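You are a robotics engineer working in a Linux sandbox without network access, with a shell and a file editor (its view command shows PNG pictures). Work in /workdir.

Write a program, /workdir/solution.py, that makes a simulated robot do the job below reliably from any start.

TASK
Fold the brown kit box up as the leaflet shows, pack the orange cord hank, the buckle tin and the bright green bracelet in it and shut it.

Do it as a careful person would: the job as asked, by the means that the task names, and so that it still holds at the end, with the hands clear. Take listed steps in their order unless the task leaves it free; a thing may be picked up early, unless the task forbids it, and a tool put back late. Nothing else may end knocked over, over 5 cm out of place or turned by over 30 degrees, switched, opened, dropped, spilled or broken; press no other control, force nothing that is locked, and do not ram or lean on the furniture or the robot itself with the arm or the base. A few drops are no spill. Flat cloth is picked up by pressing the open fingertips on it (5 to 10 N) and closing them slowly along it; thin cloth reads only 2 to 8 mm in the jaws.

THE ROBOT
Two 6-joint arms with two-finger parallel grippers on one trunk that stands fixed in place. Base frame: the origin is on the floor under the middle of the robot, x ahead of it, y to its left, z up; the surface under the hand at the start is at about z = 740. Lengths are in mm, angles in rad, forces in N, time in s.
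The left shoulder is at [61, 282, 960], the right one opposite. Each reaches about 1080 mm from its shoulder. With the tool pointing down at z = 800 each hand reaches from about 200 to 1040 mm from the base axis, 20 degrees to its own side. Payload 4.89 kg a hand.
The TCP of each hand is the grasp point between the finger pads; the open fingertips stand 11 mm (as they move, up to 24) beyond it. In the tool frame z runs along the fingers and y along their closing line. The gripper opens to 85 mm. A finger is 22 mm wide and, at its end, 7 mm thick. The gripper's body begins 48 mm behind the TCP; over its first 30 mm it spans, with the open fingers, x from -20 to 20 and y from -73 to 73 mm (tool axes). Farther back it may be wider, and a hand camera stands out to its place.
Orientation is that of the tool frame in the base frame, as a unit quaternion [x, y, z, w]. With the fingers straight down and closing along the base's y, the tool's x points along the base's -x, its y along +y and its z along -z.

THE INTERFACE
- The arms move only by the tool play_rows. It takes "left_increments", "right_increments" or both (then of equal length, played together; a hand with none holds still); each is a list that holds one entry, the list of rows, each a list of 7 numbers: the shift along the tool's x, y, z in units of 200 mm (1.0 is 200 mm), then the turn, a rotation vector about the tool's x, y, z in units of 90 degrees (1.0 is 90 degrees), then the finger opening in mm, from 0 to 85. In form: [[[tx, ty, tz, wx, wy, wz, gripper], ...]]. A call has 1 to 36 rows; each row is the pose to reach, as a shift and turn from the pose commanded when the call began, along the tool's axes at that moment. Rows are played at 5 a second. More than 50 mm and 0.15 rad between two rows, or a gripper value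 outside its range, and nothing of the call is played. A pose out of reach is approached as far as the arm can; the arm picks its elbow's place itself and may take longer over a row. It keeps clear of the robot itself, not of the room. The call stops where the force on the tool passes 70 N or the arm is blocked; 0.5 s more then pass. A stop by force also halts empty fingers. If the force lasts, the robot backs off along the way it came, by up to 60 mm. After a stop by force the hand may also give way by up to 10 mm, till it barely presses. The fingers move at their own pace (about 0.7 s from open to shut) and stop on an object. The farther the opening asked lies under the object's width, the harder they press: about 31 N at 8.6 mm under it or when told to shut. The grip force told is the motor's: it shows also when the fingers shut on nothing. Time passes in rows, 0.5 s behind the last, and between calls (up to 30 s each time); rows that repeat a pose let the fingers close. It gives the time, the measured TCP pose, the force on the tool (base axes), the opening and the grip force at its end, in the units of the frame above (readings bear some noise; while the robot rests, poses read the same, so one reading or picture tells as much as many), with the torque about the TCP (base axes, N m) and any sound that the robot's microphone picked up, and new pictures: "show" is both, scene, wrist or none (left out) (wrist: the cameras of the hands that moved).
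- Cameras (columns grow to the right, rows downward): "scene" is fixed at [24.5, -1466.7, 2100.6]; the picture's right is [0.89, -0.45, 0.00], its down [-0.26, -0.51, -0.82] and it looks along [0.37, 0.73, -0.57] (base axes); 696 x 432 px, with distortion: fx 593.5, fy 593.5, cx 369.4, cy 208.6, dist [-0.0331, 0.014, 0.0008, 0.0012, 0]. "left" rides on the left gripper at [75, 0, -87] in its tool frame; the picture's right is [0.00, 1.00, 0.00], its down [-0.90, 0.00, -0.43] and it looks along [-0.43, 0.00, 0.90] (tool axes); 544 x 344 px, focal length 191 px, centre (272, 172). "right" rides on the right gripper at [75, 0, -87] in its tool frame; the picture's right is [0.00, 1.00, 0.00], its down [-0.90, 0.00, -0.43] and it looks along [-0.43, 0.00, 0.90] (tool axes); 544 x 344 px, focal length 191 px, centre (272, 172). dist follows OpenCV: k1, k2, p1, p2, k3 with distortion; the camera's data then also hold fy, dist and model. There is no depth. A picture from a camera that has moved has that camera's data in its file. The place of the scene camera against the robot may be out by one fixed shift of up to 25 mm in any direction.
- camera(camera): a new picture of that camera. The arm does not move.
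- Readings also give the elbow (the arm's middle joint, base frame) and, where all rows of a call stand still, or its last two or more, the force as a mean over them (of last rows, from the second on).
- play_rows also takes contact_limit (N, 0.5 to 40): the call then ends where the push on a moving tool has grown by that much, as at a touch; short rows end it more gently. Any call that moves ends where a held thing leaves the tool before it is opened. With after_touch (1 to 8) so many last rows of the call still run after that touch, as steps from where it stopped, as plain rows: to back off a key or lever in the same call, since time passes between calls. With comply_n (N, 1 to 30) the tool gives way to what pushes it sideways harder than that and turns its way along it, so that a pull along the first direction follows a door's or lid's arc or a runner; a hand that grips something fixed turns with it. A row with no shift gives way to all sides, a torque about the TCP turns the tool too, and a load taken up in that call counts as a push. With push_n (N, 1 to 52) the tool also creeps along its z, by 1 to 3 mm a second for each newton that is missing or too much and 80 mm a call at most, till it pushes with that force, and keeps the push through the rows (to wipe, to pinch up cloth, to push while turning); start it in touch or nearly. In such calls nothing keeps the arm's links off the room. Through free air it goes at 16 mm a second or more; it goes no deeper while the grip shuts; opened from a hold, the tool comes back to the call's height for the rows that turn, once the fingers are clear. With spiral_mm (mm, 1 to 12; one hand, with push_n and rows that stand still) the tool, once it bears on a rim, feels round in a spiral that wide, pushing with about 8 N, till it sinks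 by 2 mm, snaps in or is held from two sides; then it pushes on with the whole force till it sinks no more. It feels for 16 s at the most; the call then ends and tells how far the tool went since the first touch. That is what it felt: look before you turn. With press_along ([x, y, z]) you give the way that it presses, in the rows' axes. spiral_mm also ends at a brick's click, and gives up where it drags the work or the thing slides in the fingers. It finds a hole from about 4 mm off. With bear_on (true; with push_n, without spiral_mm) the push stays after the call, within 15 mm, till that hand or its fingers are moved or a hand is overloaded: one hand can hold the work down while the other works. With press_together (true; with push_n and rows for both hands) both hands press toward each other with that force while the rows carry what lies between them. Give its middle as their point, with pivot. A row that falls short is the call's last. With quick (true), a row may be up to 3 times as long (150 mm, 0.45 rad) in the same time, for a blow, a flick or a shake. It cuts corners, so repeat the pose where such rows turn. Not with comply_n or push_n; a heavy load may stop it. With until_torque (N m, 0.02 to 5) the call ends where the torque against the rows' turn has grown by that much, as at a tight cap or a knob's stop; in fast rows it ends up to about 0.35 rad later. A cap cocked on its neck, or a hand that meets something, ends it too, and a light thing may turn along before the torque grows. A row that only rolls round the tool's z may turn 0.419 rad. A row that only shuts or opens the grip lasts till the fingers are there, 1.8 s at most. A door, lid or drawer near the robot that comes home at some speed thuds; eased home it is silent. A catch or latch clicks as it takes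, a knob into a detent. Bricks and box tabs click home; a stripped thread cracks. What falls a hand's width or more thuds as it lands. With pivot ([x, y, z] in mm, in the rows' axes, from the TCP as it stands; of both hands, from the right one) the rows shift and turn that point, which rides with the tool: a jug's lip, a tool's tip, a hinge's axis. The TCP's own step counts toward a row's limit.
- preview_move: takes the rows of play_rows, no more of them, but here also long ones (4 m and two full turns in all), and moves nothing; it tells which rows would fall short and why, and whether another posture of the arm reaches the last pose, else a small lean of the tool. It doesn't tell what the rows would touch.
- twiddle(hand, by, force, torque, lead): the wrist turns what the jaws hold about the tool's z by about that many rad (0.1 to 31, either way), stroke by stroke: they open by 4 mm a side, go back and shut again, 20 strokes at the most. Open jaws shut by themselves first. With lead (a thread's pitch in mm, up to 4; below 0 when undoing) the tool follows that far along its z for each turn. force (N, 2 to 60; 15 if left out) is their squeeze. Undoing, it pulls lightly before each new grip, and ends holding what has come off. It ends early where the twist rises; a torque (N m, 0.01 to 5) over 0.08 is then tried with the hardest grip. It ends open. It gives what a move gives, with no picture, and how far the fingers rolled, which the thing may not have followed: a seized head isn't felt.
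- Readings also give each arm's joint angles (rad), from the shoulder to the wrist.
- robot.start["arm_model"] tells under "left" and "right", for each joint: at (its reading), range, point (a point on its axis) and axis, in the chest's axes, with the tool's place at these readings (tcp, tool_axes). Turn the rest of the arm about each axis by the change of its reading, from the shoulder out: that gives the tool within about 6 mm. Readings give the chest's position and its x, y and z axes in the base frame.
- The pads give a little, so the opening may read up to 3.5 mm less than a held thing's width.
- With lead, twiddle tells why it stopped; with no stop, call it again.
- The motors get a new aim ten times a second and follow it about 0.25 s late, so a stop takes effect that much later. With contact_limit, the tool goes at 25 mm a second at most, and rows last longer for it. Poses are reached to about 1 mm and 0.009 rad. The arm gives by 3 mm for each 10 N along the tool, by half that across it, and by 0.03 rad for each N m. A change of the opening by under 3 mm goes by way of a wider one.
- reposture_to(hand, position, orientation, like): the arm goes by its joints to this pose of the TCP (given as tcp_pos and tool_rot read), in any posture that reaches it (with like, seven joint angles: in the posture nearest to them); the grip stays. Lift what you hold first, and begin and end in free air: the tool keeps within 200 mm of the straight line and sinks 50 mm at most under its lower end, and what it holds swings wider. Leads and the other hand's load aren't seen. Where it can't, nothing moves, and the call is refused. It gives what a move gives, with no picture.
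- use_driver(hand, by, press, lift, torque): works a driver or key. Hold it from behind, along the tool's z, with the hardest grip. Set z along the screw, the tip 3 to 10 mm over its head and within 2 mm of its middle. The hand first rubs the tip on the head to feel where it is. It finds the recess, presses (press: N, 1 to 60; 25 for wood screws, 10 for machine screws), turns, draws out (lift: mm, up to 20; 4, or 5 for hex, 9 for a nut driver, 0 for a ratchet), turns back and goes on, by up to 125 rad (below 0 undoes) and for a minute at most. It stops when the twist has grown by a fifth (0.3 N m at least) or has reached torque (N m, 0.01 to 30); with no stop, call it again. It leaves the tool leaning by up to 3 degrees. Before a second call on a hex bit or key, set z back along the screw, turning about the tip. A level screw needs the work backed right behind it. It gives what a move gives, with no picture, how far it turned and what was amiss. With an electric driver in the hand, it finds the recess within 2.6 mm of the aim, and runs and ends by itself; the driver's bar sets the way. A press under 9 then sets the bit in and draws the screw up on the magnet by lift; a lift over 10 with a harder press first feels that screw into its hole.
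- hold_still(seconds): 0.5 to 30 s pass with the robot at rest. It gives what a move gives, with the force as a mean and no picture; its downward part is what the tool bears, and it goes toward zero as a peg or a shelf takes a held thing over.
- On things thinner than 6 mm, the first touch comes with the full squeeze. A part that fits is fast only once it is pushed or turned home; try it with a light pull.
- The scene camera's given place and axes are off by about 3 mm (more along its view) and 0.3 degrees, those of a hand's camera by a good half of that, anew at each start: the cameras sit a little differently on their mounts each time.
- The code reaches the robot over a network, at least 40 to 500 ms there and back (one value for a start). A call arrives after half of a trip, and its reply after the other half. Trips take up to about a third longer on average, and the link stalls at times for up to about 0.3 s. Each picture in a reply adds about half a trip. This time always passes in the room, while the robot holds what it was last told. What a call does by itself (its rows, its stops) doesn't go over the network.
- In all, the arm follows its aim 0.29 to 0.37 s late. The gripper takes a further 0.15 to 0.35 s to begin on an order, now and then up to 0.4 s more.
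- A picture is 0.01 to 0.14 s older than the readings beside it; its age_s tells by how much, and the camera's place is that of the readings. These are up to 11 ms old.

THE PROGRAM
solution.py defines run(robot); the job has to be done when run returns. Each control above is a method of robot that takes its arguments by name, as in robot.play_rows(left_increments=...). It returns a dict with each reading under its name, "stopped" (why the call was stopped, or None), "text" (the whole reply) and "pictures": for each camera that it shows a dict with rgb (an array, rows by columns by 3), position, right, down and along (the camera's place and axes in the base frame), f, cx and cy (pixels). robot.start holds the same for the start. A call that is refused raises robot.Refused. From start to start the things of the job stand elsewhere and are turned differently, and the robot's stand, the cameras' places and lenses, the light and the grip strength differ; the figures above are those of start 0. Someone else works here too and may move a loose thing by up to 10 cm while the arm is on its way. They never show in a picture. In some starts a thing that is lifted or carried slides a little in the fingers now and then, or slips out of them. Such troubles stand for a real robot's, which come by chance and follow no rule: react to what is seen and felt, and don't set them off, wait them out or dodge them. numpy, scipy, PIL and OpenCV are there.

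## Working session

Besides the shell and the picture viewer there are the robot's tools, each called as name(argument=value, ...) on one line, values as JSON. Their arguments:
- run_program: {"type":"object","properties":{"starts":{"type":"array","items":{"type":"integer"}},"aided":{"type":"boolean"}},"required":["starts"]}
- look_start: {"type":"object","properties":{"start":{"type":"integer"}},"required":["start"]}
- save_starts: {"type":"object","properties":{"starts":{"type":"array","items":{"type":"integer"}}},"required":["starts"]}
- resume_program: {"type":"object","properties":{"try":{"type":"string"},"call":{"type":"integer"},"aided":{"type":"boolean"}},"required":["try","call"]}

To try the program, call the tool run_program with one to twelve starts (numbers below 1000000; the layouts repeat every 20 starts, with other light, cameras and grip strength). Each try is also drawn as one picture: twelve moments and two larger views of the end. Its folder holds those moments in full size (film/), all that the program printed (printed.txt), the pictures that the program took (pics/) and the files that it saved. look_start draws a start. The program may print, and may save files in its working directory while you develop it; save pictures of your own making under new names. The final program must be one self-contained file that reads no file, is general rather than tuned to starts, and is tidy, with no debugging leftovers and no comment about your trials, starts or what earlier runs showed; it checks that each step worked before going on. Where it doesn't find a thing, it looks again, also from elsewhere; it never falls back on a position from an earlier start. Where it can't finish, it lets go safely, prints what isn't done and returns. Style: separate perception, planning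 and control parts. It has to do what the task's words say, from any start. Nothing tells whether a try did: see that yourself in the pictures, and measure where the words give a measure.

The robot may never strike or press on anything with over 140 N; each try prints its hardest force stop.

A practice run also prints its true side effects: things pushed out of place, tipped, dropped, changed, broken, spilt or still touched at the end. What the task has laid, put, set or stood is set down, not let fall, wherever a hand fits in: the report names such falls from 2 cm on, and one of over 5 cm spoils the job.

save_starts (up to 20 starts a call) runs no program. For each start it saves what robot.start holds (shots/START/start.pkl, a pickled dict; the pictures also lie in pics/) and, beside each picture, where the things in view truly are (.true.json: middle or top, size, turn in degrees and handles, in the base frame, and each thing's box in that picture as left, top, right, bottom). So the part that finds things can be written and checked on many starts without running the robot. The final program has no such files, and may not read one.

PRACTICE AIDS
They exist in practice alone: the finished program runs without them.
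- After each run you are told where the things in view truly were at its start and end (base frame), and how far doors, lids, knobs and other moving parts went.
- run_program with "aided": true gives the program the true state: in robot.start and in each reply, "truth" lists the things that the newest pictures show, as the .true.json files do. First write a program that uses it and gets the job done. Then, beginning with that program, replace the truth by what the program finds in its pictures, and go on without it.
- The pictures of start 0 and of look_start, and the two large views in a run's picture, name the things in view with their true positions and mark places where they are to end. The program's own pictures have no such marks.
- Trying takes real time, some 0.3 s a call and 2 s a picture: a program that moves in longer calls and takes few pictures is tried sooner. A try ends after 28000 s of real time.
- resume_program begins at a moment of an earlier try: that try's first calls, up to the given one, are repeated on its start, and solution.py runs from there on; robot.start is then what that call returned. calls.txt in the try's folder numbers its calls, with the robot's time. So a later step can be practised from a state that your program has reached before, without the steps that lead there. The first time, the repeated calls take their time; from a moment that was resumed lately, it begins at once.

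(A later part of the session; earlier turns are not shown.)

View /workdir/tmp/s0.png

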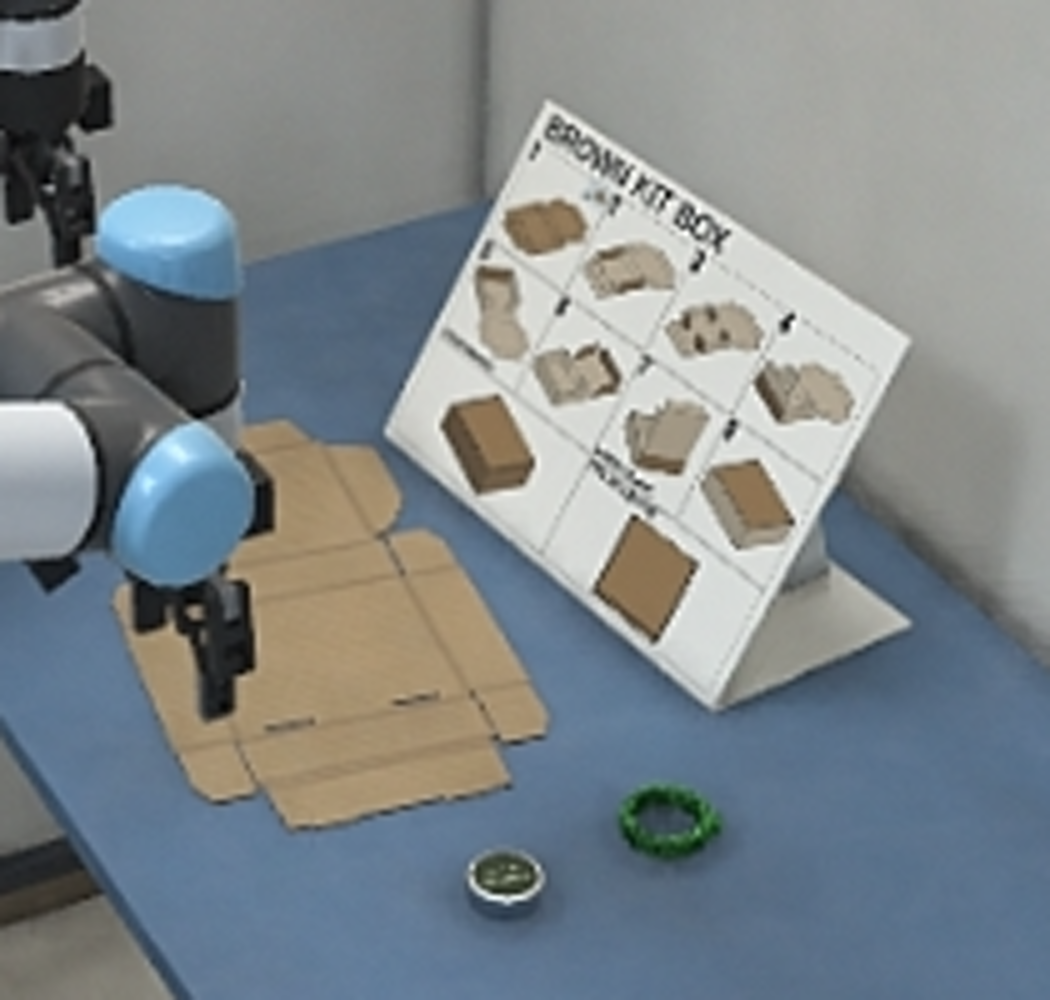

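View /workdir/tmp/l0.png

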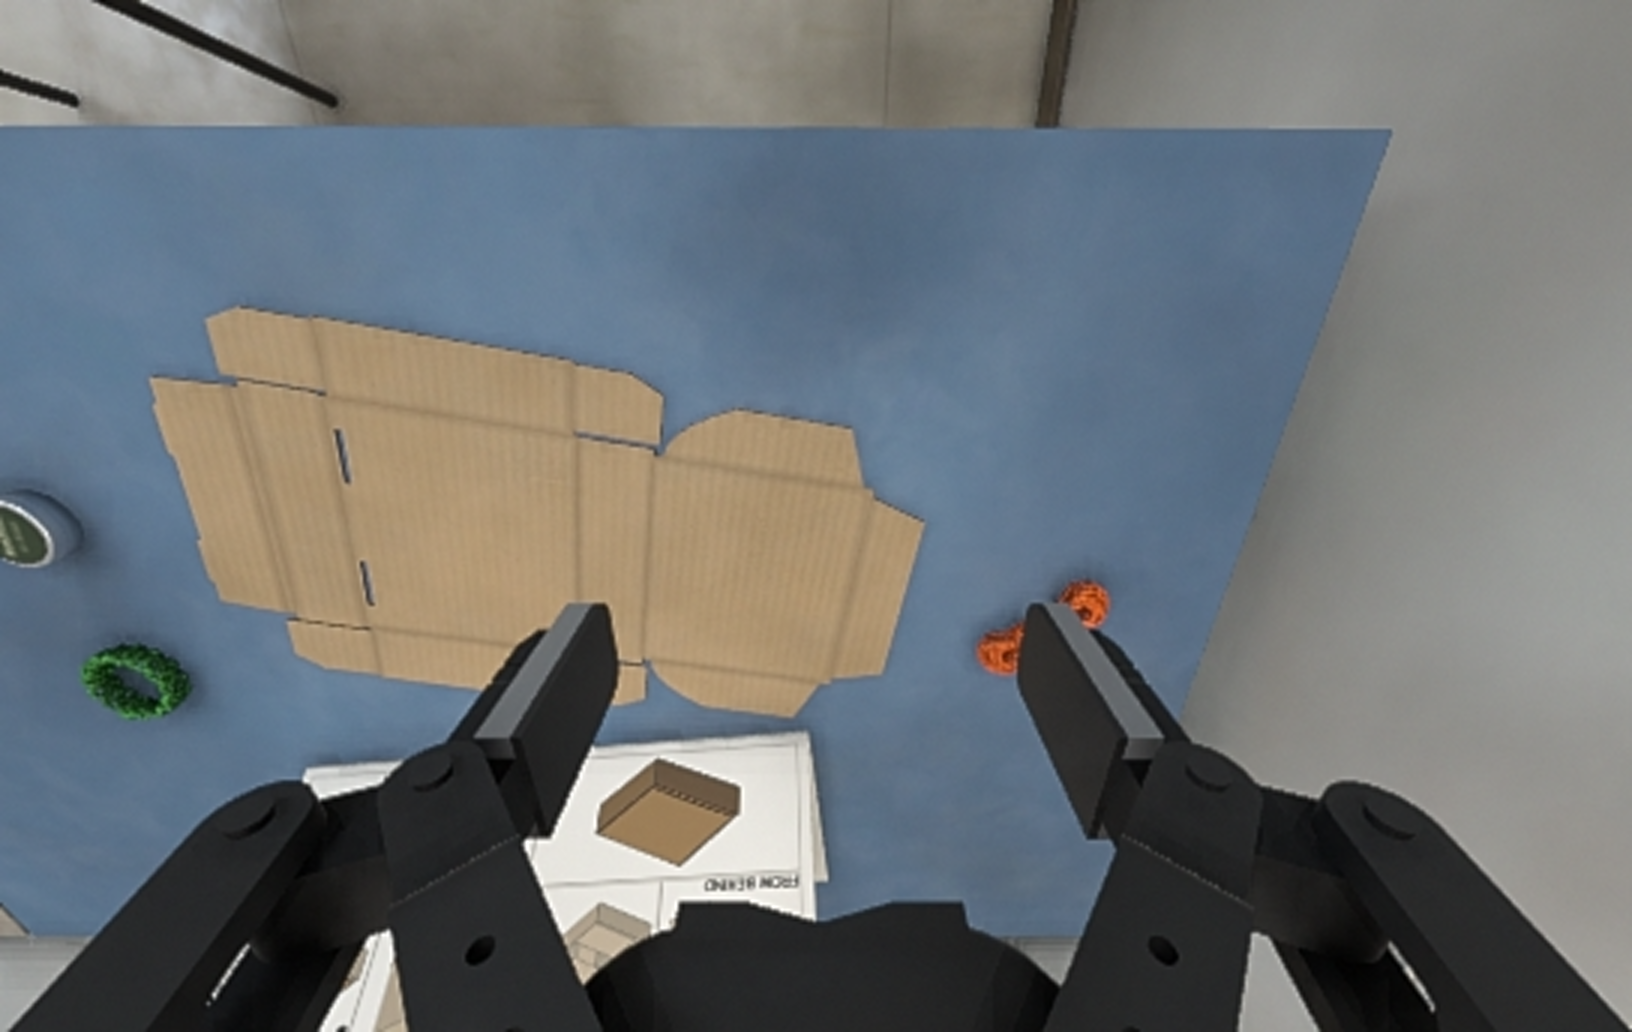

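View /workdir/tmp/all0.png

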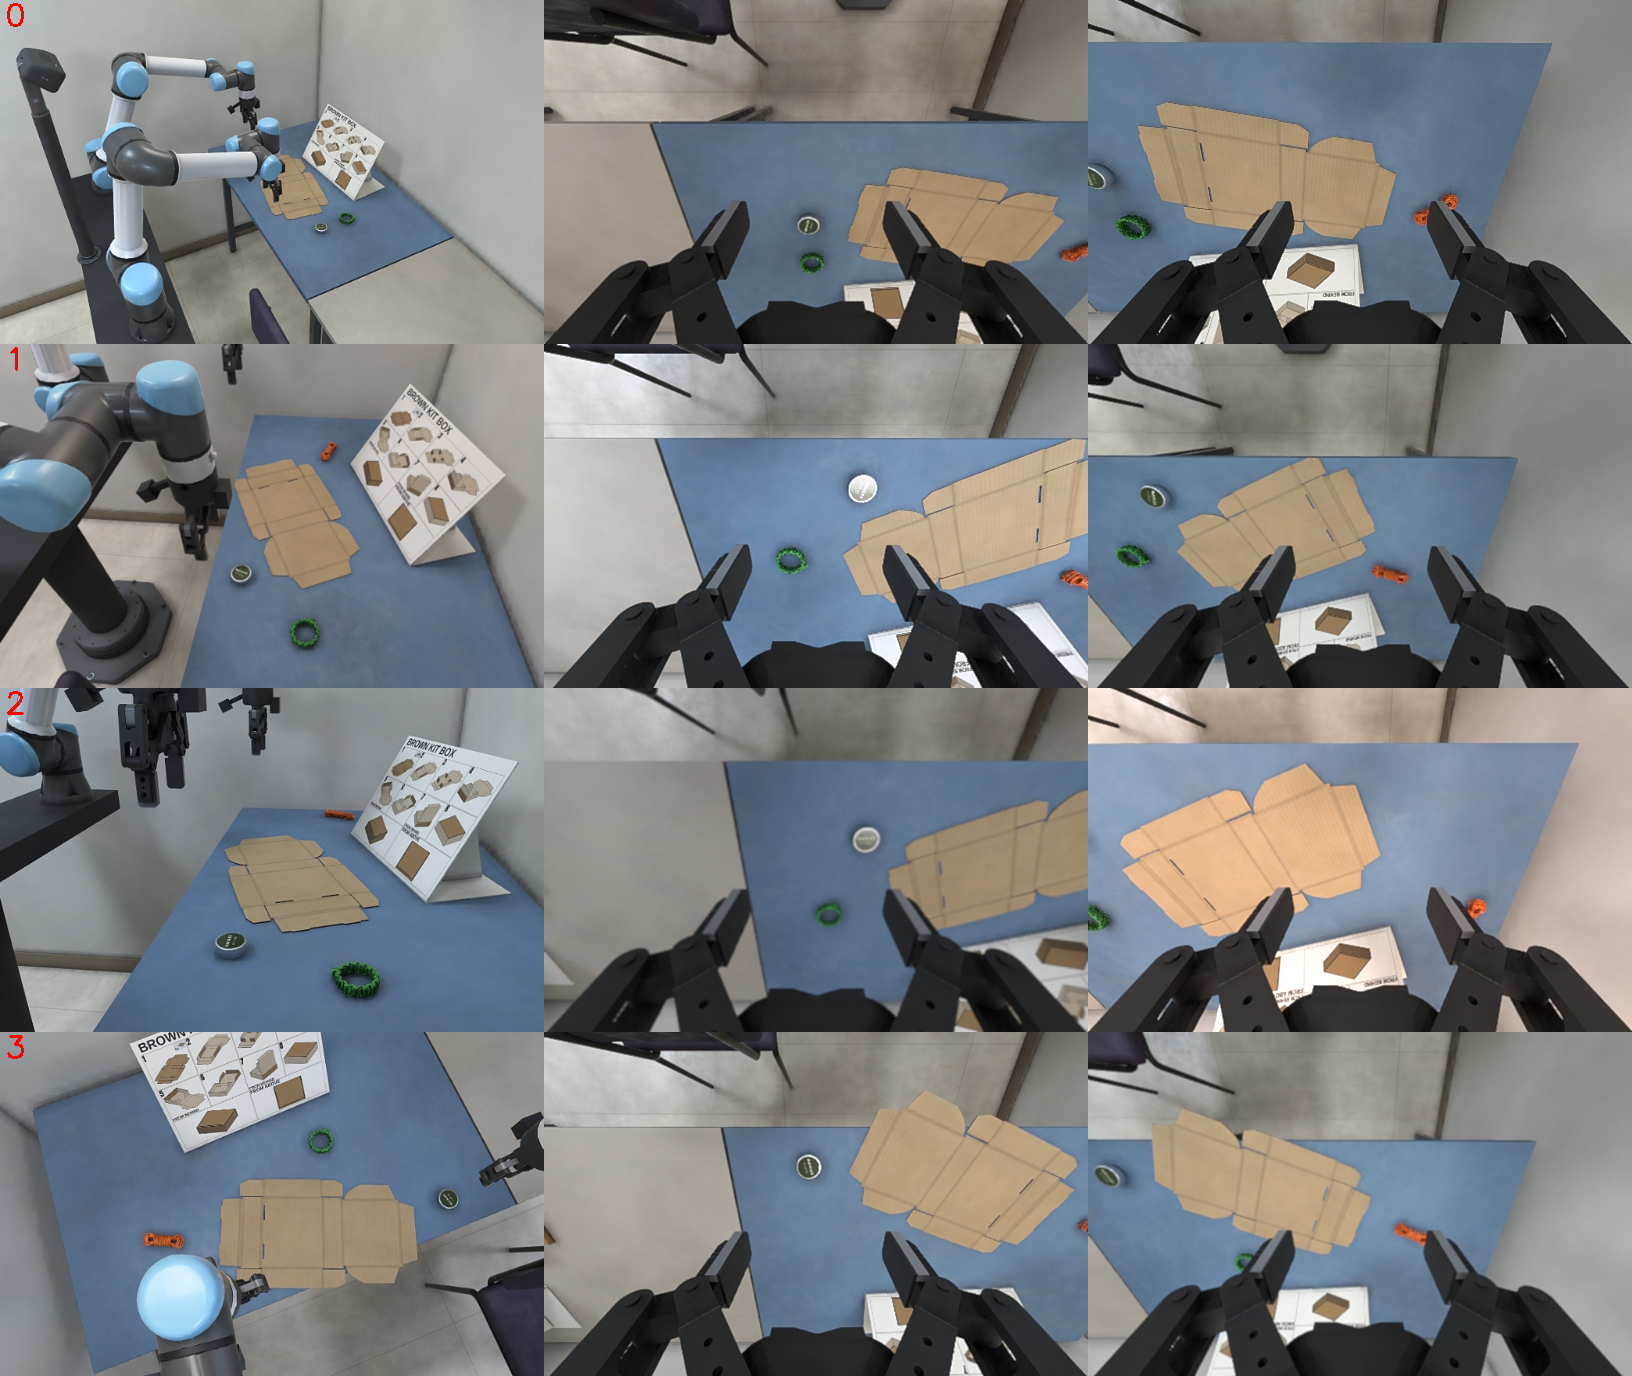

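View /workdir/tmp/all4.png

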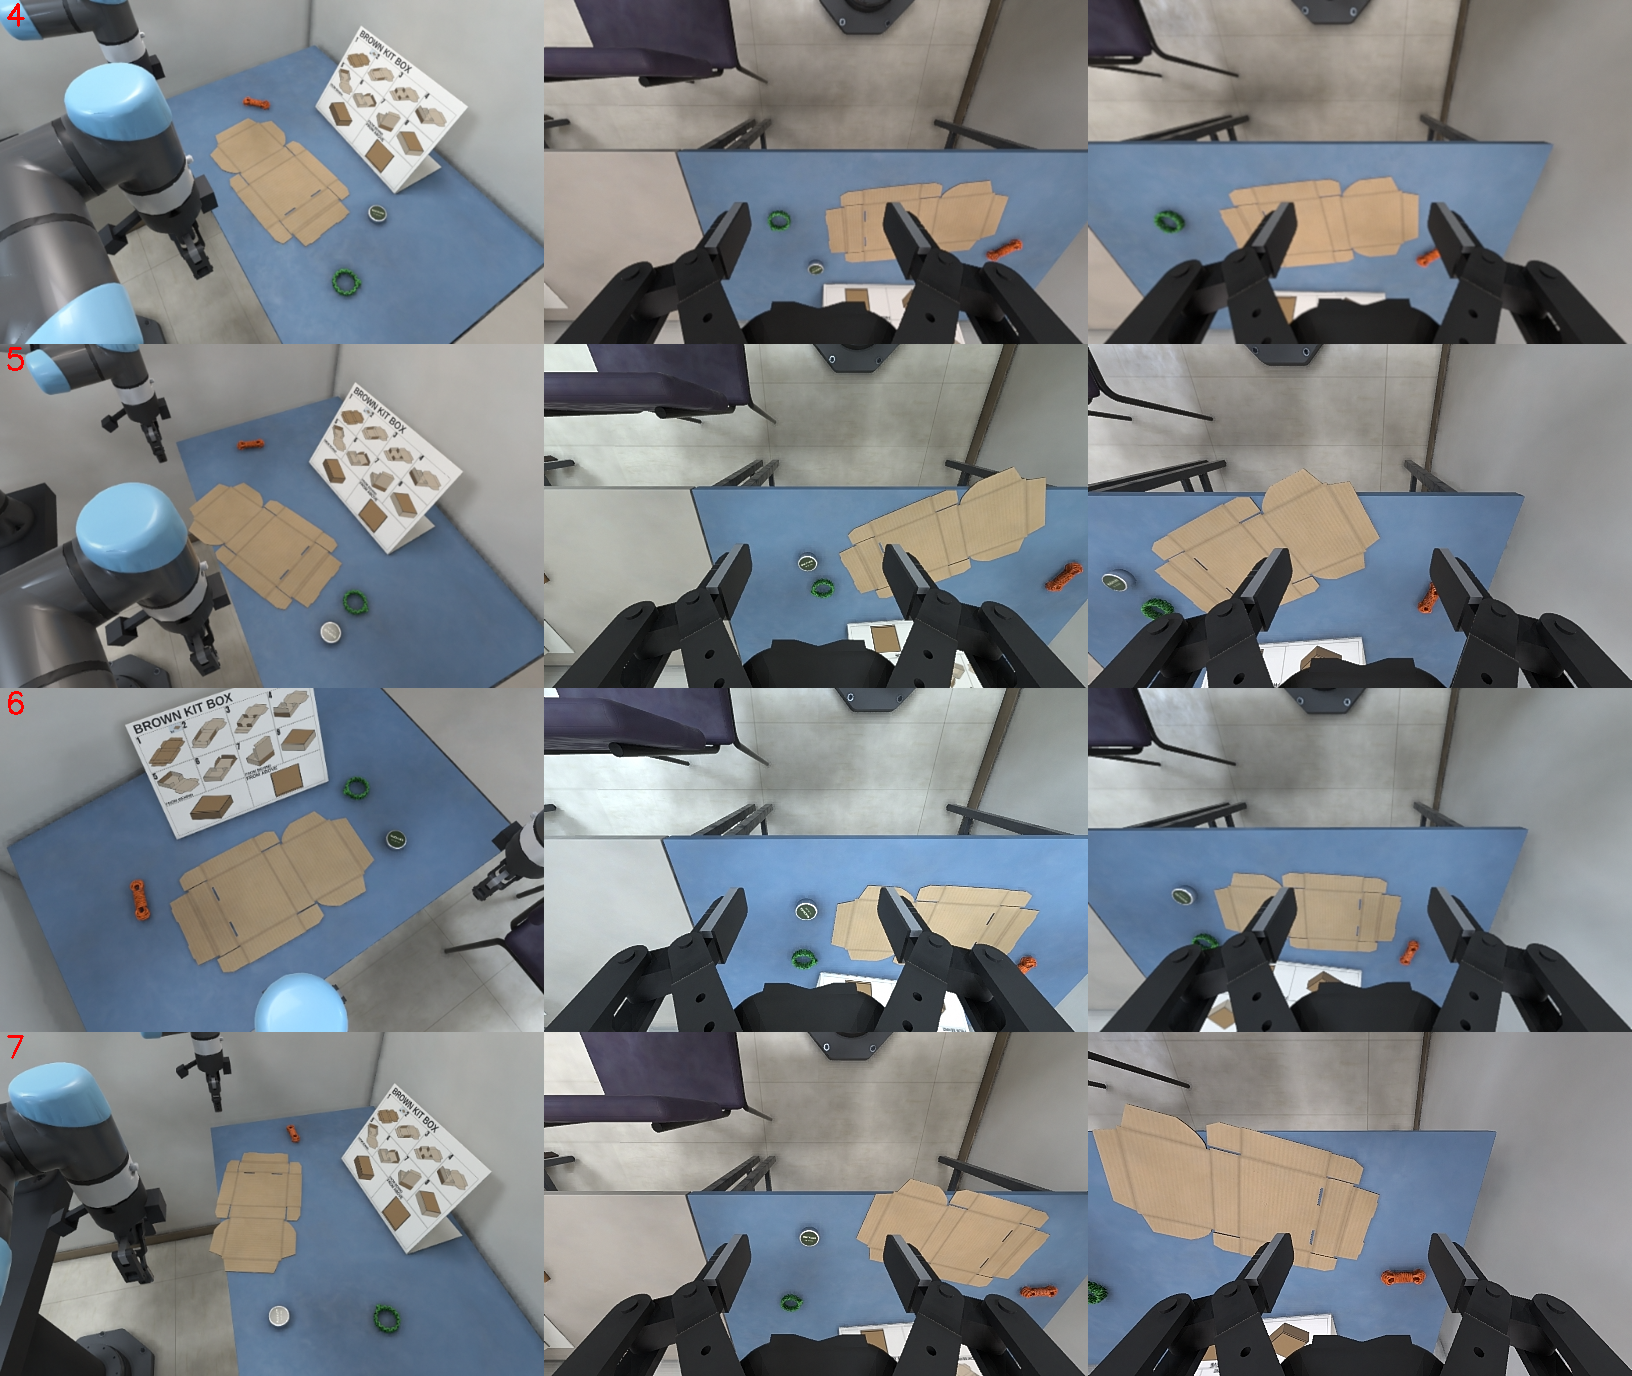

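View /workdir/tmp/all8.png

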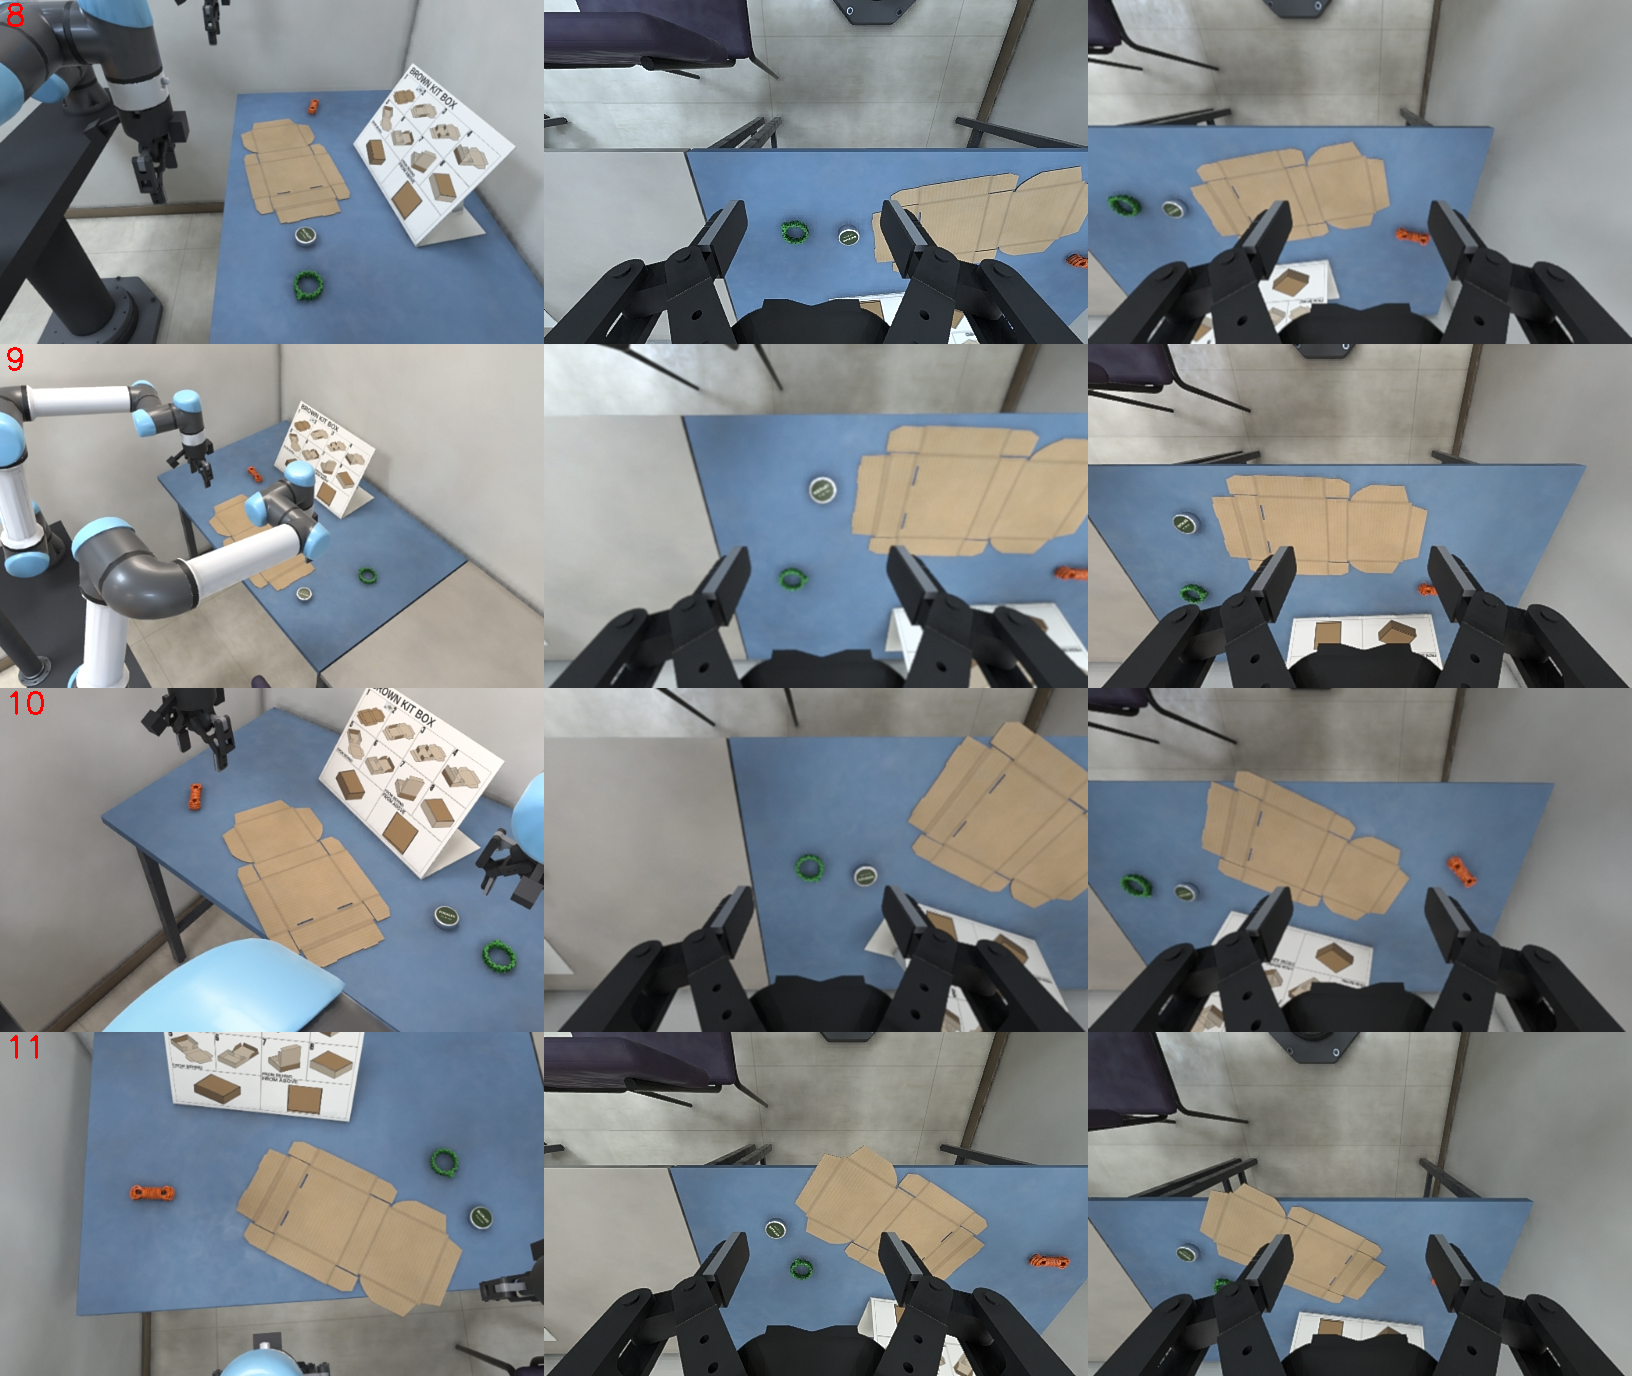

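```bash
cd /workdir; python3 -c "
import json,pickle,numpy as np
for s in range(20):
    T={}
    for c in ('scene','left','right'):
        for t in json.load(open(f'shots/{s}/pics/000_{c}.true.json'))['things']: T[t['name']]=t
    d=pickle.load(open(f'shots/{s}/start.pkl','rb'))
    b=T['brown kit box']; 
    print(s,'box',b['centre'],b['size'],b['yaw'],'in',T['brown kit box inside']['size'], 'L',d['left_tcp_pos'],'R',d['right_tcp_pos'], d['chest position'])
    for n in T:
        if not n.startswith('brown'): print('     ',n,T[n]['centre'],T[n]['size'],T[n]['yaw'])
"
```

```text
0 box [821.0, 51.0, 741.0] [173.0, 153.0, 3.0] -10.0 in [146.0, 116.0] L [713.6, 290.0, 1001.3] R [589.6, -212.9, 1008.6] [0.1, 0.1, 960.0]
      orange cord hank [889.0, 453.0, 750.0] [104.0, 29.0, 20.0] -51.0
      buckle tin [809.0, -230.0, 749.0] [50.0, 50.0, 19.0] 167.0
      bright green bracelet [942.0, -225.0, 749.0] [70.0, 64.0, 18.0] -32.0
1 box [751.0, 109.0, 741.0] [173.0, 153.0, 3.0] -156.0 in [146.0, 116.0] L [601.1, 265.5, 1051.4] R [639.8, -253.0, 987.7] [0.2, -0.0, 960.0]
      orange cord hank [881.0, 345.0, 750.0] [104.0, 29.0, 20.0] 69.0
      buckle tin [665.0, -174.0, 749.0] [50.0, 50.0, 19.0] -18.0
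      bright green bracelet [827.0, -306.0, 749.0] [70.0, 64.0, 18.0] 65.0
2 box [811.0, -11.0, 741.0] [173.0, 153.0, 3.0] 20.0 in [146.0, 116.0] L [693.7, 260.8, 981.9] R [672.1, -358.9, 1020.3] [-0.1, 0.1, 960.1]
      orange cord hank [910.0, 491.0, 750.0] [104.0, 29.0, 20.0] -25.0
      buckle tin [721.0, -263.0, 749.0] [50.0, 50.0, 19.0] 91.0
      bright green bracelet [912.0, -328.0, 749.0] [70.0, 64.0, 18.0] 156.0
3 box [774.0, 43.0, 741.0] [173.0, 153.0, 3.0] 159.0 in [146.0, 116.0] L [654.6, 208.7, 1073.4] R [684.8, -335.5, 1048.6] [-0.0, -0.1, 959.9]
      orange cord hank [866.0, 345.0, 750.0] [104.0, 29.0, 20.0] -116.0
      buckle tin [709.0, -350.0, 749.0] [50.0, 50.0, 19.0] 14.0
      bright green bracelet [967.0, -113.0, 749.0] [70.0, 64.0, 18.0] -45.0
4 box [810.0, -25.0, 741.0] [173.0, 153.0, 3.0] 7.0 in [146.0, 116.0] L [543.8, 136.7, 1033.5] R [508.2, -236.5, 1079.7] [0.0, -0.0, 960.1]
      orange cord hank [893.0, 331.0, 750.0] [104.0, 29.0, 20.0] -47.0
      buckle tin [967.0, -237.0, 749.0] [50.0, 50.0, 19.0] -52.0
      bright green bracelet [784.0, -339.0, 749.0] [70.0, 64.0, 18.0] -34.0
5 box [752.0, 67.0, 741.0] [173.0, 153.0, 3.0] 27.0 in [146.0, 116.0] L [540.6, 329.7, 991.5] R [529.2, -185.2, 1063.4] [-0.0, -0.2, 960.0]
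      orange cord hank [834.0, 496.0, 750.0] [104.0, 29.0, 20.0] 164.0
      buckle tin [779.0, -208.0, 749.0] [50.0, 50.0, 19.0] 117.0
      bright green bracelet [878.0, -168.0, 749.0] [70.0, 64.0, 18.0] -62.0
6 box [831.0, 86.0, 741.0] [173.0, 153.0, 3.0] 176.0 in [146.0, 116.0] L [536.8, 161.5, 1061.5] R [534.6, -268.1, 1007.6] [0.1, -0.2, 960.0]
      orange cord hank [970.0, 308.0, 750.0] [104.0, 29.0, 20.0] -16.0
      buckle tin [751.0, -286.0, 749.0] [50.0, 50.0, 19.0] -148.0
      bright green bracelet [924.0, -295.0, 749.0] [70.0, 64.0, 18.0] 74.0
7 box [776.0, 257.0, 741.0] [173.0, 153.0, 3.0] 165.0 in [146.0, 116.0] L [682.2, 412.2, 986.0] R [537.0, -160.0, 1069.7] [0.0, 0.1, 960.1]
      orange cord hank [945.0, 510.0, 750.0] [104.0, 29.0, 20.0] 93.0
      buckle tin [746.0, -177.0, 749.0] [50.0, 50.0, 19.0] 81.0
      bright green bracelet [996.0, -236.0, 749.0] [70.0, 64.0, 18.0] 101.0
8 box [780.0, 58.0, 741.0] [173.0, 153.0, 3.0] 11.0 in [146.0, 116.0] L [565.6, 292.2, 1068.8] R [533.7, -260.1, 1009.3] [-0.1, -0.0, 959.9]
      orange cord hank [885.0, 441.0, 750.0] [104.0, 29.0, 20.0] 74.0
      buckle tin [790.0, -182.0, 749.0] [50.0, 50.0, 19.0] -62.0
      bright green bracelet [781.0, -310.0, 749.0] [70.0, 64.0, 18.0] -130.0
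9 box [739.0, 11.0, 741.0] [173.0, 153.0, 3.0] -2.0 in [146.0, 116.0] L [585.7, 167.1, 1052.4] R [675.8, -242.6, 1015.4] [-0.0, 0.1, 960.1]
      orange cord hank [923.0, 377.0, 750.0] [104.0, 29.0, 20.0] -96.0
      buckle tin [711.0, -232.0, 749.0] [50.0, 50.0, 19.0] 122.0
      bright green bracelet [937.0, -300.0, 749.0] [70.0, 64.0, 18.0] 91.0
10 box [734.0, 59.0, 741.0] [173.0, 153.0, 3.0] -26.0 in [146.0, 116.0] L [635.0, 236.9, 1070.5] R [709.9, -316.3, 1029.7] [-0.1, 0.2, 960.1]
      orange cord hank [787.0, 487.0, 750.0] [104.0, 29.0, 20.0] 44.0
      buckle tin [848.0, -209.0, 749.0] [50.0, 50.0, 19.0] -76.0
      bright green bracelet [834.0, -330.0, 749.0] [70.0, 64.0, 18.0] 27.0
11 box [818.0, 98.0, 741.0] [173.0, 153.0, 3.0] 149.0 in [146.0, 116.0] L [518.2, 213.4, 1070.5] R [605.7, -151.1, 1055.6] [0.2, -0.2, 960.1]
      orange cord hank [887.0, 475.0, 750.0] [104.0, 29.0, 20.0] 85.0
      buckle tin [782.0, -246.0, 749.0] [50.0, 50.0, 19.0] -146.0
      bright green bracelet [913.0, -189.0, 749.0] [70.0, 64.0, 18.0] -162.0
12 box [739.0, -50.0, 741.0] [173.0, 153.0, 3.0] -30.0 in [146.0, 116.0] L [543.2, 138.9, 1003.2] R [616.4, -407.9, 1063.4] [0.1, 0.0, 960.0]
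      orange cord hank [772.0, 295.0, 750.0] [104.0, 29.0, 20.0] -112.0
      buckle tin [755.0, -311.0, 749.0] [50.0, 50.0, 19.0] 6.0
      bright green bracelet [909.0, -359.0, 749.0] [70.0, 64.0, 18.0] 0.0
13 box [809.0, 34.0, 741.0] [173.0, 153.0, 3.0] 29.0 in [146.0, 116.0] L [667.5, 281.2, 1021.5] R [699.2, -256.3, 1019.8] [0.1, -0.1, 960.2]
      orange cord hank [902.0, 372.0, 750.0] [104.0, 29.0, 20.0] 20.0
      buckle tin [916.0, -201.0, 749.0] [50.0, 50.0, 19.0] 98.0
      bright green bracelet [780.0, -203.0, 749.0] [70.0, 64.0, 18.0] 152.0
14 box [766.0, -78.0, 741.0] [173.0, 153.0, 3.0] -10.0 in [146.0, 116.0] L [544.4, 134.2, 1021.1] R [657.5, -403.0, 1015.2] [-0.2, -0.0, 960.2]
      orange cord hank [679.0, 281.0, 750.0] [104.0, 29.0, 20.0] 43.0
      buckle tin [777.0, -325.0, 749.0] [50.0, 50.0, 19.0] 146.0
      bright green bracelet [904.0, -292.0, 749.0] [70.0, 64.0, 18.0] 122.0
15 box [772.0, -33.0, 741.0] [173.0, 153.0, 3.0] -140.0 in [146.0, 116.0] L [636.7, 215.1, 981.7] R [522.5, -202.0, 1072.2] [-0.1, 0.0, 960.0]
      orange cord hank [827.0, 403.0, 750.0] [104.0, 29.0, 20.0] 37.0
      buckle tin [696.0, -230.0, 749.0] [50.0, 50.0, 19.0] -106.0
      bright green bracelet [769.0, -343.0, 749.0] [70.0, 64.0, 18.0] 167.0
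16 box [809.0, 2.0, 741.0] [173.0, 153.0, 3.0] 23.0 in [146.0, 116.0] L [577.9, 165.3, 1023.4] R [517.8, -214.6, 1045.1] [0.1, -0.2, 960.0]
      orange cord hank [932.0, 300.0, 750.0] [104.0, 29.0, 20.0] -25.0
      buckle tin [689.0, -251.0, 749.0] [50.0, 50.0, 19.0] 102.0
      bright green bracelet [883.0, -274.0, 749.0] [70.0, 64.0, 18.0] -150.0
17 box [820.0, 1.0, 741.0] [173.0, 153.0, 3.0] -7.0 in [146.0, 116.0] L [589.6, 246.2, 1071.5] R [662.1, -330.4, 1008.5] [0.0, -0.0, 960.0]
      orange cord hank [912.0, 544.0, 750.0] [104.0, 29.0, 20.0] 27.0
      buckle tin [858.0, -270.0, 749.0] [50.0, 50.0, 19.0] 108.0
      bright green bracelet [1042.0, -85.0, 749.0] [70.0, 64.0, 18.0] 7.0
18 box [819.0, 33.0, 741.0] [173.0, 153.0, 3.0] 9.0 in [146.0, 116.0] L [527.3, 283.1, 1020.8] R [625.4, -238.5, 995.3] [-0.0, -0.1, 960.0]
      orange cord hank [995.0, 408.0, 750.0] [104.0, 29.0, 20.0] 167.0
      buckle tin [715.0, -321.0, 749.0] [50.0, 50.0, 19.0] 101.0
      bright green bracelet [1020.0, -161.0, 749.0] [70.0, 64.0, 18.0] 126.0
19 box [801.0, 32.0, 741.0] [173.0, 153.0, 3.0] -1.0 in [146.0, 116.0] L [594.2, 290.5, 974.5] R [538.7, -155.3, 1043.5] [0.0, 0.1, 960.0]
      orange cord hank [799.0, 419.0, 750.0] [104.0, 29.0, 20.0] 171.0
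      buckle tin [847.0, -226.0, 749.0] [50.0, 50.0, 19.0] -56.0
      bright green bracelet [955.0, -138.0, 749.0] [70.0, 64.0, 18.0] 143.0
```

```bash
cd /workdir; cat > tmp/geo.py <<'E'
import json,pickle,numpy as np,collections
A=collections.defaultdict(list)
for s in range(20):
    T={}
    for c in ('scene','left','right'):
        for t in json.load(open(f'shots/{s}/pics/000_{c}.true.json'))['things']: T[t['name']]=t
    b=T['brown kit box']; c=np.array(b['centre'])
    v=np.array(T['brown kit box lid flap']['handles'][0])-np.array(T['brown kit box inner wall']['handles'][0])
    a=np.arctan2(v[1],v[0])-np.pi/2
    R=np.array([[np.cos(a),-np.sin(a),0],[np.sin(a),np.cos(a),0],[0,0,1]])
    for n,t in T.items():
        if n.startswith('brown'):
            for k in ('centre','pivot','top'):
                if k in t: A[n,k].append(R.T@(np.array(t[k])-c))
            if 'handles' in t: A[n,'handle'].append(R.T@(np.array(t['handles'][0])-c))
            if 'axis' in t: A[n,'axis'].append(R.T@np.array(t['axis']))
            if 'shut_open' in t: A[n,'so'].append(t['shut_open'])
for k in sorted(A): print(k,len(A[k]),np.round(np.mean(A[k],0),1),np.round(np.std(A[k],0),1))
E
python3 tmp/geo.py
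cat > solution.py <<'E'
import numpy as np
from scipy.spatial.transform import Rotation as Rot
def run(robot):
    print([a for a in dir(robot) if not a.startswith('_')])
    # leaflet centre roughly
    def look(hand, target, dirn, dist):
        z=np.array(dirn,float); z/=np.linalg.norm(z)   # camera axis
        r=np.cross(z,[0,0,1.]); r/=np.linalg.norm(r); d=np.cross(z,r)
        C=np.column_stack([r,d,z])
        Ct=np.column_stack([[0,1,0],[-0.903,0,-0.4297],[-0.4297,0,0.903]])
        R=C@Ct.T
        p=np.array(target)-z*dist-R@np.array([75,0,-87.])
        q=Rot.from_matrix(R).as_quat()
        try:
            o=robot.reposture_to(hand=hand,position=p.tolist(),orientation=q.tolist()); print(o['text'])
            o=robot.camera(camera=hand); print(o['text'])
        except robot.Refused as e: print('refused',e)
    look('left',[1080,130,850],[0.8,0,-0.6],300)
    look('left',[1080,130,850],[0.8,0,-0.6],220)
    look('left',[1080,200,840],[0.8,0,-0.6],180)
    look('left',[1080,50,840],[0.8,0,-0.6],180)
E
```

```text
Traceback (most recent call last):
  File "/workdir/tmp/geo.py", line 8, in <module>
    v=np.array(T['brown kit box lid flap']['handles'][0])-np.array(T['brown kit box inner wall']['handles'][0])
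                                                                   ~^^^^^^^^^^^^^^^^^^^^^^^^^^^^
KeyError: 'brown kit box inner wall'
```

run_program(starts=[0], aided=true)

```text
start 0: the program ran to its end; ended at 11 s after 8 calls; force stops 0; side effects: none; picture: runs/002_start0/film.png
truly, at the start (base frame, mm): brown kit box middle [821.0, 51.0, 741.0], turned -10.0 degrees; orange cord hank middle [889.0, 453.0, 750.0], turned -51.0 degrees; brown kit box inside top [821.0, 52.0, 743.0], turned -10.0 degrees; buckle tin middle [809.0, -230.0, 749.0], turned 167.0 degrees; bright green bracelet middle [942.0, -225.0, 749.0], turned -32.0 degrees; brown kit box left lid wing middle [756.0, 263.0, 741.0], turned to 0.0 degrees (shut 90.0, open 0.0); brown kit box left back ear middle [729.0, 167.0, 741.0], turned to 0.0 degrees (shut 90.0, open 0.0); brown kit box lid middle [854.0, 243.0, 741.0], turned to 0.0 degrees (shut 90.0, open 0.0); brown kit box lid flap middle [869.0, 332.0, 741.0], turned to 0.0 degrees (shut 90.0, open 0.0); brown kit box back wall middle [838.0, 150.0, 741.0], turned to -0.0 degrees (shut 90.0, open 0.0); brown kit box left front ear middle [695.0, -32.0, 741.0], turned to -0.0 degrees (shut 90.0, open 0.0); brown kit box left side middle [712.0, 69.0, 741.0], turned to 0.0 degrees (shut 90.0, open 0.0); brown kit box inner wall middle [795.0, -101.0, 741.0], turned to 0.0 degrees (shut 90.0, open 0.0); brown kit box right lid wing middle [953.0, 229.0, 741.0], turned to 0.0 degrees (shut 90.0, open 0.0); brown kit box wall top middle [799.0, -75.0, 741.0], turned to -0.0 degrees (shut 90.0, open 0.0); brown kit box front wall middle [804.0, -48.0, 741.0], turned to -0.0 degrees (shut 90.0, open 0.0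)
truly, at the end (base frame, mm): brown kit box middle [821.0, 51.0, 741.0], turned -10.0 degrees; orange cord hank middle [889.0, 453.0, 750.0], turned -51.0 degrees; brown kit box inside top [821.0, 52.0, 743.0], turned -10.0 degrees; buckle tin middle [809.0, -230.0, 749.0], turned 167.0 degrees; bright green bracelet middle [942.0, -225.0, 749.0], turned -32.0 degrees; leaflet middle [1111.0, 84.0, 873.0], turned -85.0 degrees; brown kit box right side middle [929.0, 32.0, 741.0], turned to 0.0 degrees (shut 90.0, open 0.0); brown kit box right back ear middle [946.0, 130.0, 741.0], turned to 0.0 degrees (shut 90.0, open 0.0); brown kit box right front ear middle [912.0, -69.0, 741.0], turned to -0.0 degrees (shut 90.0, open 0.0); brown kit box back wall middle [838.0, 150.0, 741.0], turned to -0.0 degrees (shut 90.0, open 0.0); brown kit box front wall middle [804.0, -48.0, 741.0], turned to -0.0 degrees (shut 90.0, open 0.0); brown kit box wall top middle [799.0, -75.0, 741.0], turned to -0.0 degrees (shut 90.0, open 0.0); brown kit box lid middle [854.0, 243.0, 741.0], turned to 0.0 degrees (shut 90.0, open 0.0); brown kit box inner wall middle [795.0, -101.0, 741.0], turned to 0.0 degrees (shut 90.0, open 0.0); brown kit box left side middle [712.0, 69.0, 741.0], turned to 0.0 degrees (shut 90.0, open 0.0); brown kit box left back ear middle [729.0, 167.0, 741.0], turned to 0.0 degrees (shut 90.0, open 0.0)
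truly, parts that move: brown kit box left lid wing turns from 90 (shut) to 0 (open) degrees: 0 at the start, 0 to 0 on the way, 0 at the end; brown kit box left back ear turns from 90 (shut) to 0 (open) degrees: 0 at the start, 0 to 0 on the way, 0 at the end; brown kit box lid turns from 90 (shut) to 0 (open) degrees: 0 at the start, 0 to 0 on the way, 0 at the end; brown kit box lid flap turns from 90 (shut) to 0 (open) degrees: 0 at the start, 0 to 0 on the way, 0 at the end; brown kit box back wall turns from 90 (shut) to 0 (open) degrees: -0 at the start, -0 to -0 on the way, -0 at the end; brown kit box left front ear turns from 90 (shut) to 0 (open) degrees: -0 at the start, -0 to -0 on the way, -0 at the end; brown kit box left side turns from 90 (shut) to 0 (open) degrees: 0 at the start, 0 to 0 on the way, 0 at the end; brown kit box inner wall turns from 90 (shut) to 0 (open) degrees: 0 at the start, 0 to 0 on the way, 0 at the end
1.0, 0.0, 0.0]
right_wrist_force: [-0.1, -0.2, 0.5]
right_torque: [-0.02, 0.03, -0.02]
right_gripper_width: 85.5
right_finger_force: 0.0
right_joint angles: [0.134, 0.194, 0.0, 1.705, 1.899, 1.571, 0.134]
right_elbow: [140.8, -402.4, 1377.7]
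chest position: [0.1, 0.1, 960.0]
chest axes: [[1.0, 0.0, 0.0], [0.0, 1.0, 0.0], [0.0, 0.0, 1.0]]
taken
clock: 6.5
left_tcp_pos: [974.0, 130.5, 891.0]
left_tool_rot: [0.773, 0.0, 0.634, 0.0]
left_wrist_force: [-0.1, -0.2, -0.5]
left_torque: [-0.01, -0.02, 0.0]
left_gripper_width: 85.3
left_finger_force: 0.0
left_joint angles: [0.222, 1.072, 0.0, 0.829, 0.127, -1.789, 0.044]
left_elbow: [423.1, 331.5, 1164.4]
right_tcp_pos: [589.6, -213.0, 1008.6]
right_tool_rot: [0.0, 1.0, 0.0, 0.0]
right_wrist_force: [-0.1, 0.1, -0.7]
right_torque: [0.01, -0.02, -0.02]
right_gripper_width: 85.5
right_finger_force: 0.0
right_joint angles: [0.134, 0.194, 0.0, 1.705, 1.899, 1.571, 0.134]
right_elbow: [140.8, -402.4, 1377.7]
chest position: [0.2, 0.1, 960.0]
chest axes: [[1.0, 0.0, 0.0], [0.0, 1.0, 0.0], [0.0, 0.0, 1.0]]
taken
clock: 8.1
left_tcp_pos: [1006.4, 200.2, 857.3]
left_tool_rot: [0.773, 0.0, 0.634, 0.0]
left_wrist_force: [0.3, -0.6, 0.2]
left_torque: [0.03, 0.04, -0.03]
left_gripper_width: 85.3
left_finger_force: 0.1
left_joint angles: [0.119, 1.126, 0.0, 0.81, 0.168, -1.688, 0.023]
left_elbow: [441.0, 369.2, 1143.5]
right_tcp_pos: [589.8, -212.4, 1008.6]
right_tool_rot: [0.0, 1.0, 0.0, 0.0]
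right_wrist_force: [0.7, -0.6, 0.3]
right_torque: [0.02, 0.03, 0.02]
right_gripper_width: 85.5
right_finger_force: 0.1
right_joint angles: [0.136, 0.194, 0.0, 1.705, 1.899, 1.571, 0.136]
right_elbow: [140.8, -402.4, 1377.7]
chest position: [0.1, 0.1, 960.0]
chest axes: [[1.0, 0.0001, 0.0], [-0.0001, 1.0, 0.0], [0.0, 0.0, 1.0]]
taken
clock: 10.1
left_tcp_pos: [1006.2, 50.1, 857.8]
left_tool_rot: [0.773, 0.0, 0.634, 0.0]
left_wrist_force: [-1.1, -0.2, 0.2]
left_torque: [0.01, 0.02, 0.0]
left_gripper_width: 85.3
left_finger_force: 0.1
left_joint angles: [0.312, 1.393, 0.0, 0.262, -0.126, -1.878, 0.063]
left_elbow: [454.5, 286.7, 1033.6]
right_tcp_pos: [589.5, -213.1, 1008.6]
right_tool_rot: [0.001, 1.0, 0.0, 0.0]
right_wrist_force: [1.3, -0.5, 0.0]
right_torque: [-0.01, -0.03, 0.01]
right_gripper_width: 85.5
right_finger_force: 0.0
right_joint angles: [0.134, 0.194, 0.0, 1.705, 1.899, 1.571, 0.136]
right_elbow: [140.8, -402.4, 1377.7]
chest position: [0.1, 0.0, 960.0]
chest axes: [[1.0, -0.0002, 0.0], [0.0002, 1.0, 0.0], [0.0, 0.0, 1.0]]
taken
```

```bash
cd /workdir; ls -R runs | head -60; head -3 runs/002_start0/printed.txt; cat runs/002_start0/calls.txt; python3 -c "
import cv2,glob,numpy as np
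fs=sorted(glob.glob('runs/002_start0/pics/*left.png'))
print(fs)
ims=[cv2.resize(cv2.imread(f),None,fx=2,fy=2,interpolation=cv2.INTER_CUBIC) for f in fs[-4:]]
cv2.imwrite('tmp/a.png',np.vstack([np.hstack(ims[:2]),np.hstack(ims[2:])]))
"
sed -i "s/T\['brown kit box inner wall'\]\['handles'\]\[0\]/c/; s/T\['brown kit box lid flap'\]\['handles'\]\[0\]/(T.get('brown kit box lid flap') or T['brown kit box lid'])['centre']/" tmp/geo.py; python3 tmp/geo.py
```

```text
runs:
002_start0

runs/002_start0:
calls.txt
film
film.png
pics
printed.txt
solution.py

runs/002_start0/film:
00_0s.png
01_0s.png
02_5s.png
03_5s.png
04_5s.png
05_5s.png
06_11s.png
07_11s.png
08_11s.png
09_11s.png
10_11s.png
11_11s.png

runs/002_start0/pics:
000_left.json
000_left.png
000_right.json
000_right.png
000_scene.json
000_scene.png
002_left.json
002_left.png
005_left.json
005_left.png
007_left.json
007_left.png
009_left.json
009_left.png
['Refused', 'start']
clock: 4.8
left_tcp_pos: [910.4, 130.0, 939.0]
1 4.8 s reposture_to
2 5.0 s camera
3 6.5 s reposture_to
4 6.7 s camera
5 8.1 s reposture_to
6 8.3 s camera
7 10.1 s reposture_to
8 10.3 s camera
['runs/002_start0/pics/000_left.png', 'runs/002_start0/pics/002_left.png', 'runs/002_start0/pics/005_left.png', 'runs/002_start0/pics/007_left.png', 'runs/002_start0/pics/009_left.png']Traceback (most recent call last):
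  File "/workdir/tmp/geo.py", line 8, in <module>
    v=np.array((T.get('brown kit box lid flap') or T['brown kit box lid'])['centre'])-np.array(c)
                                                   ~^^^^^^^^^^^^^^^^^^^^^
KeyError: 'brown kit box lid'
```

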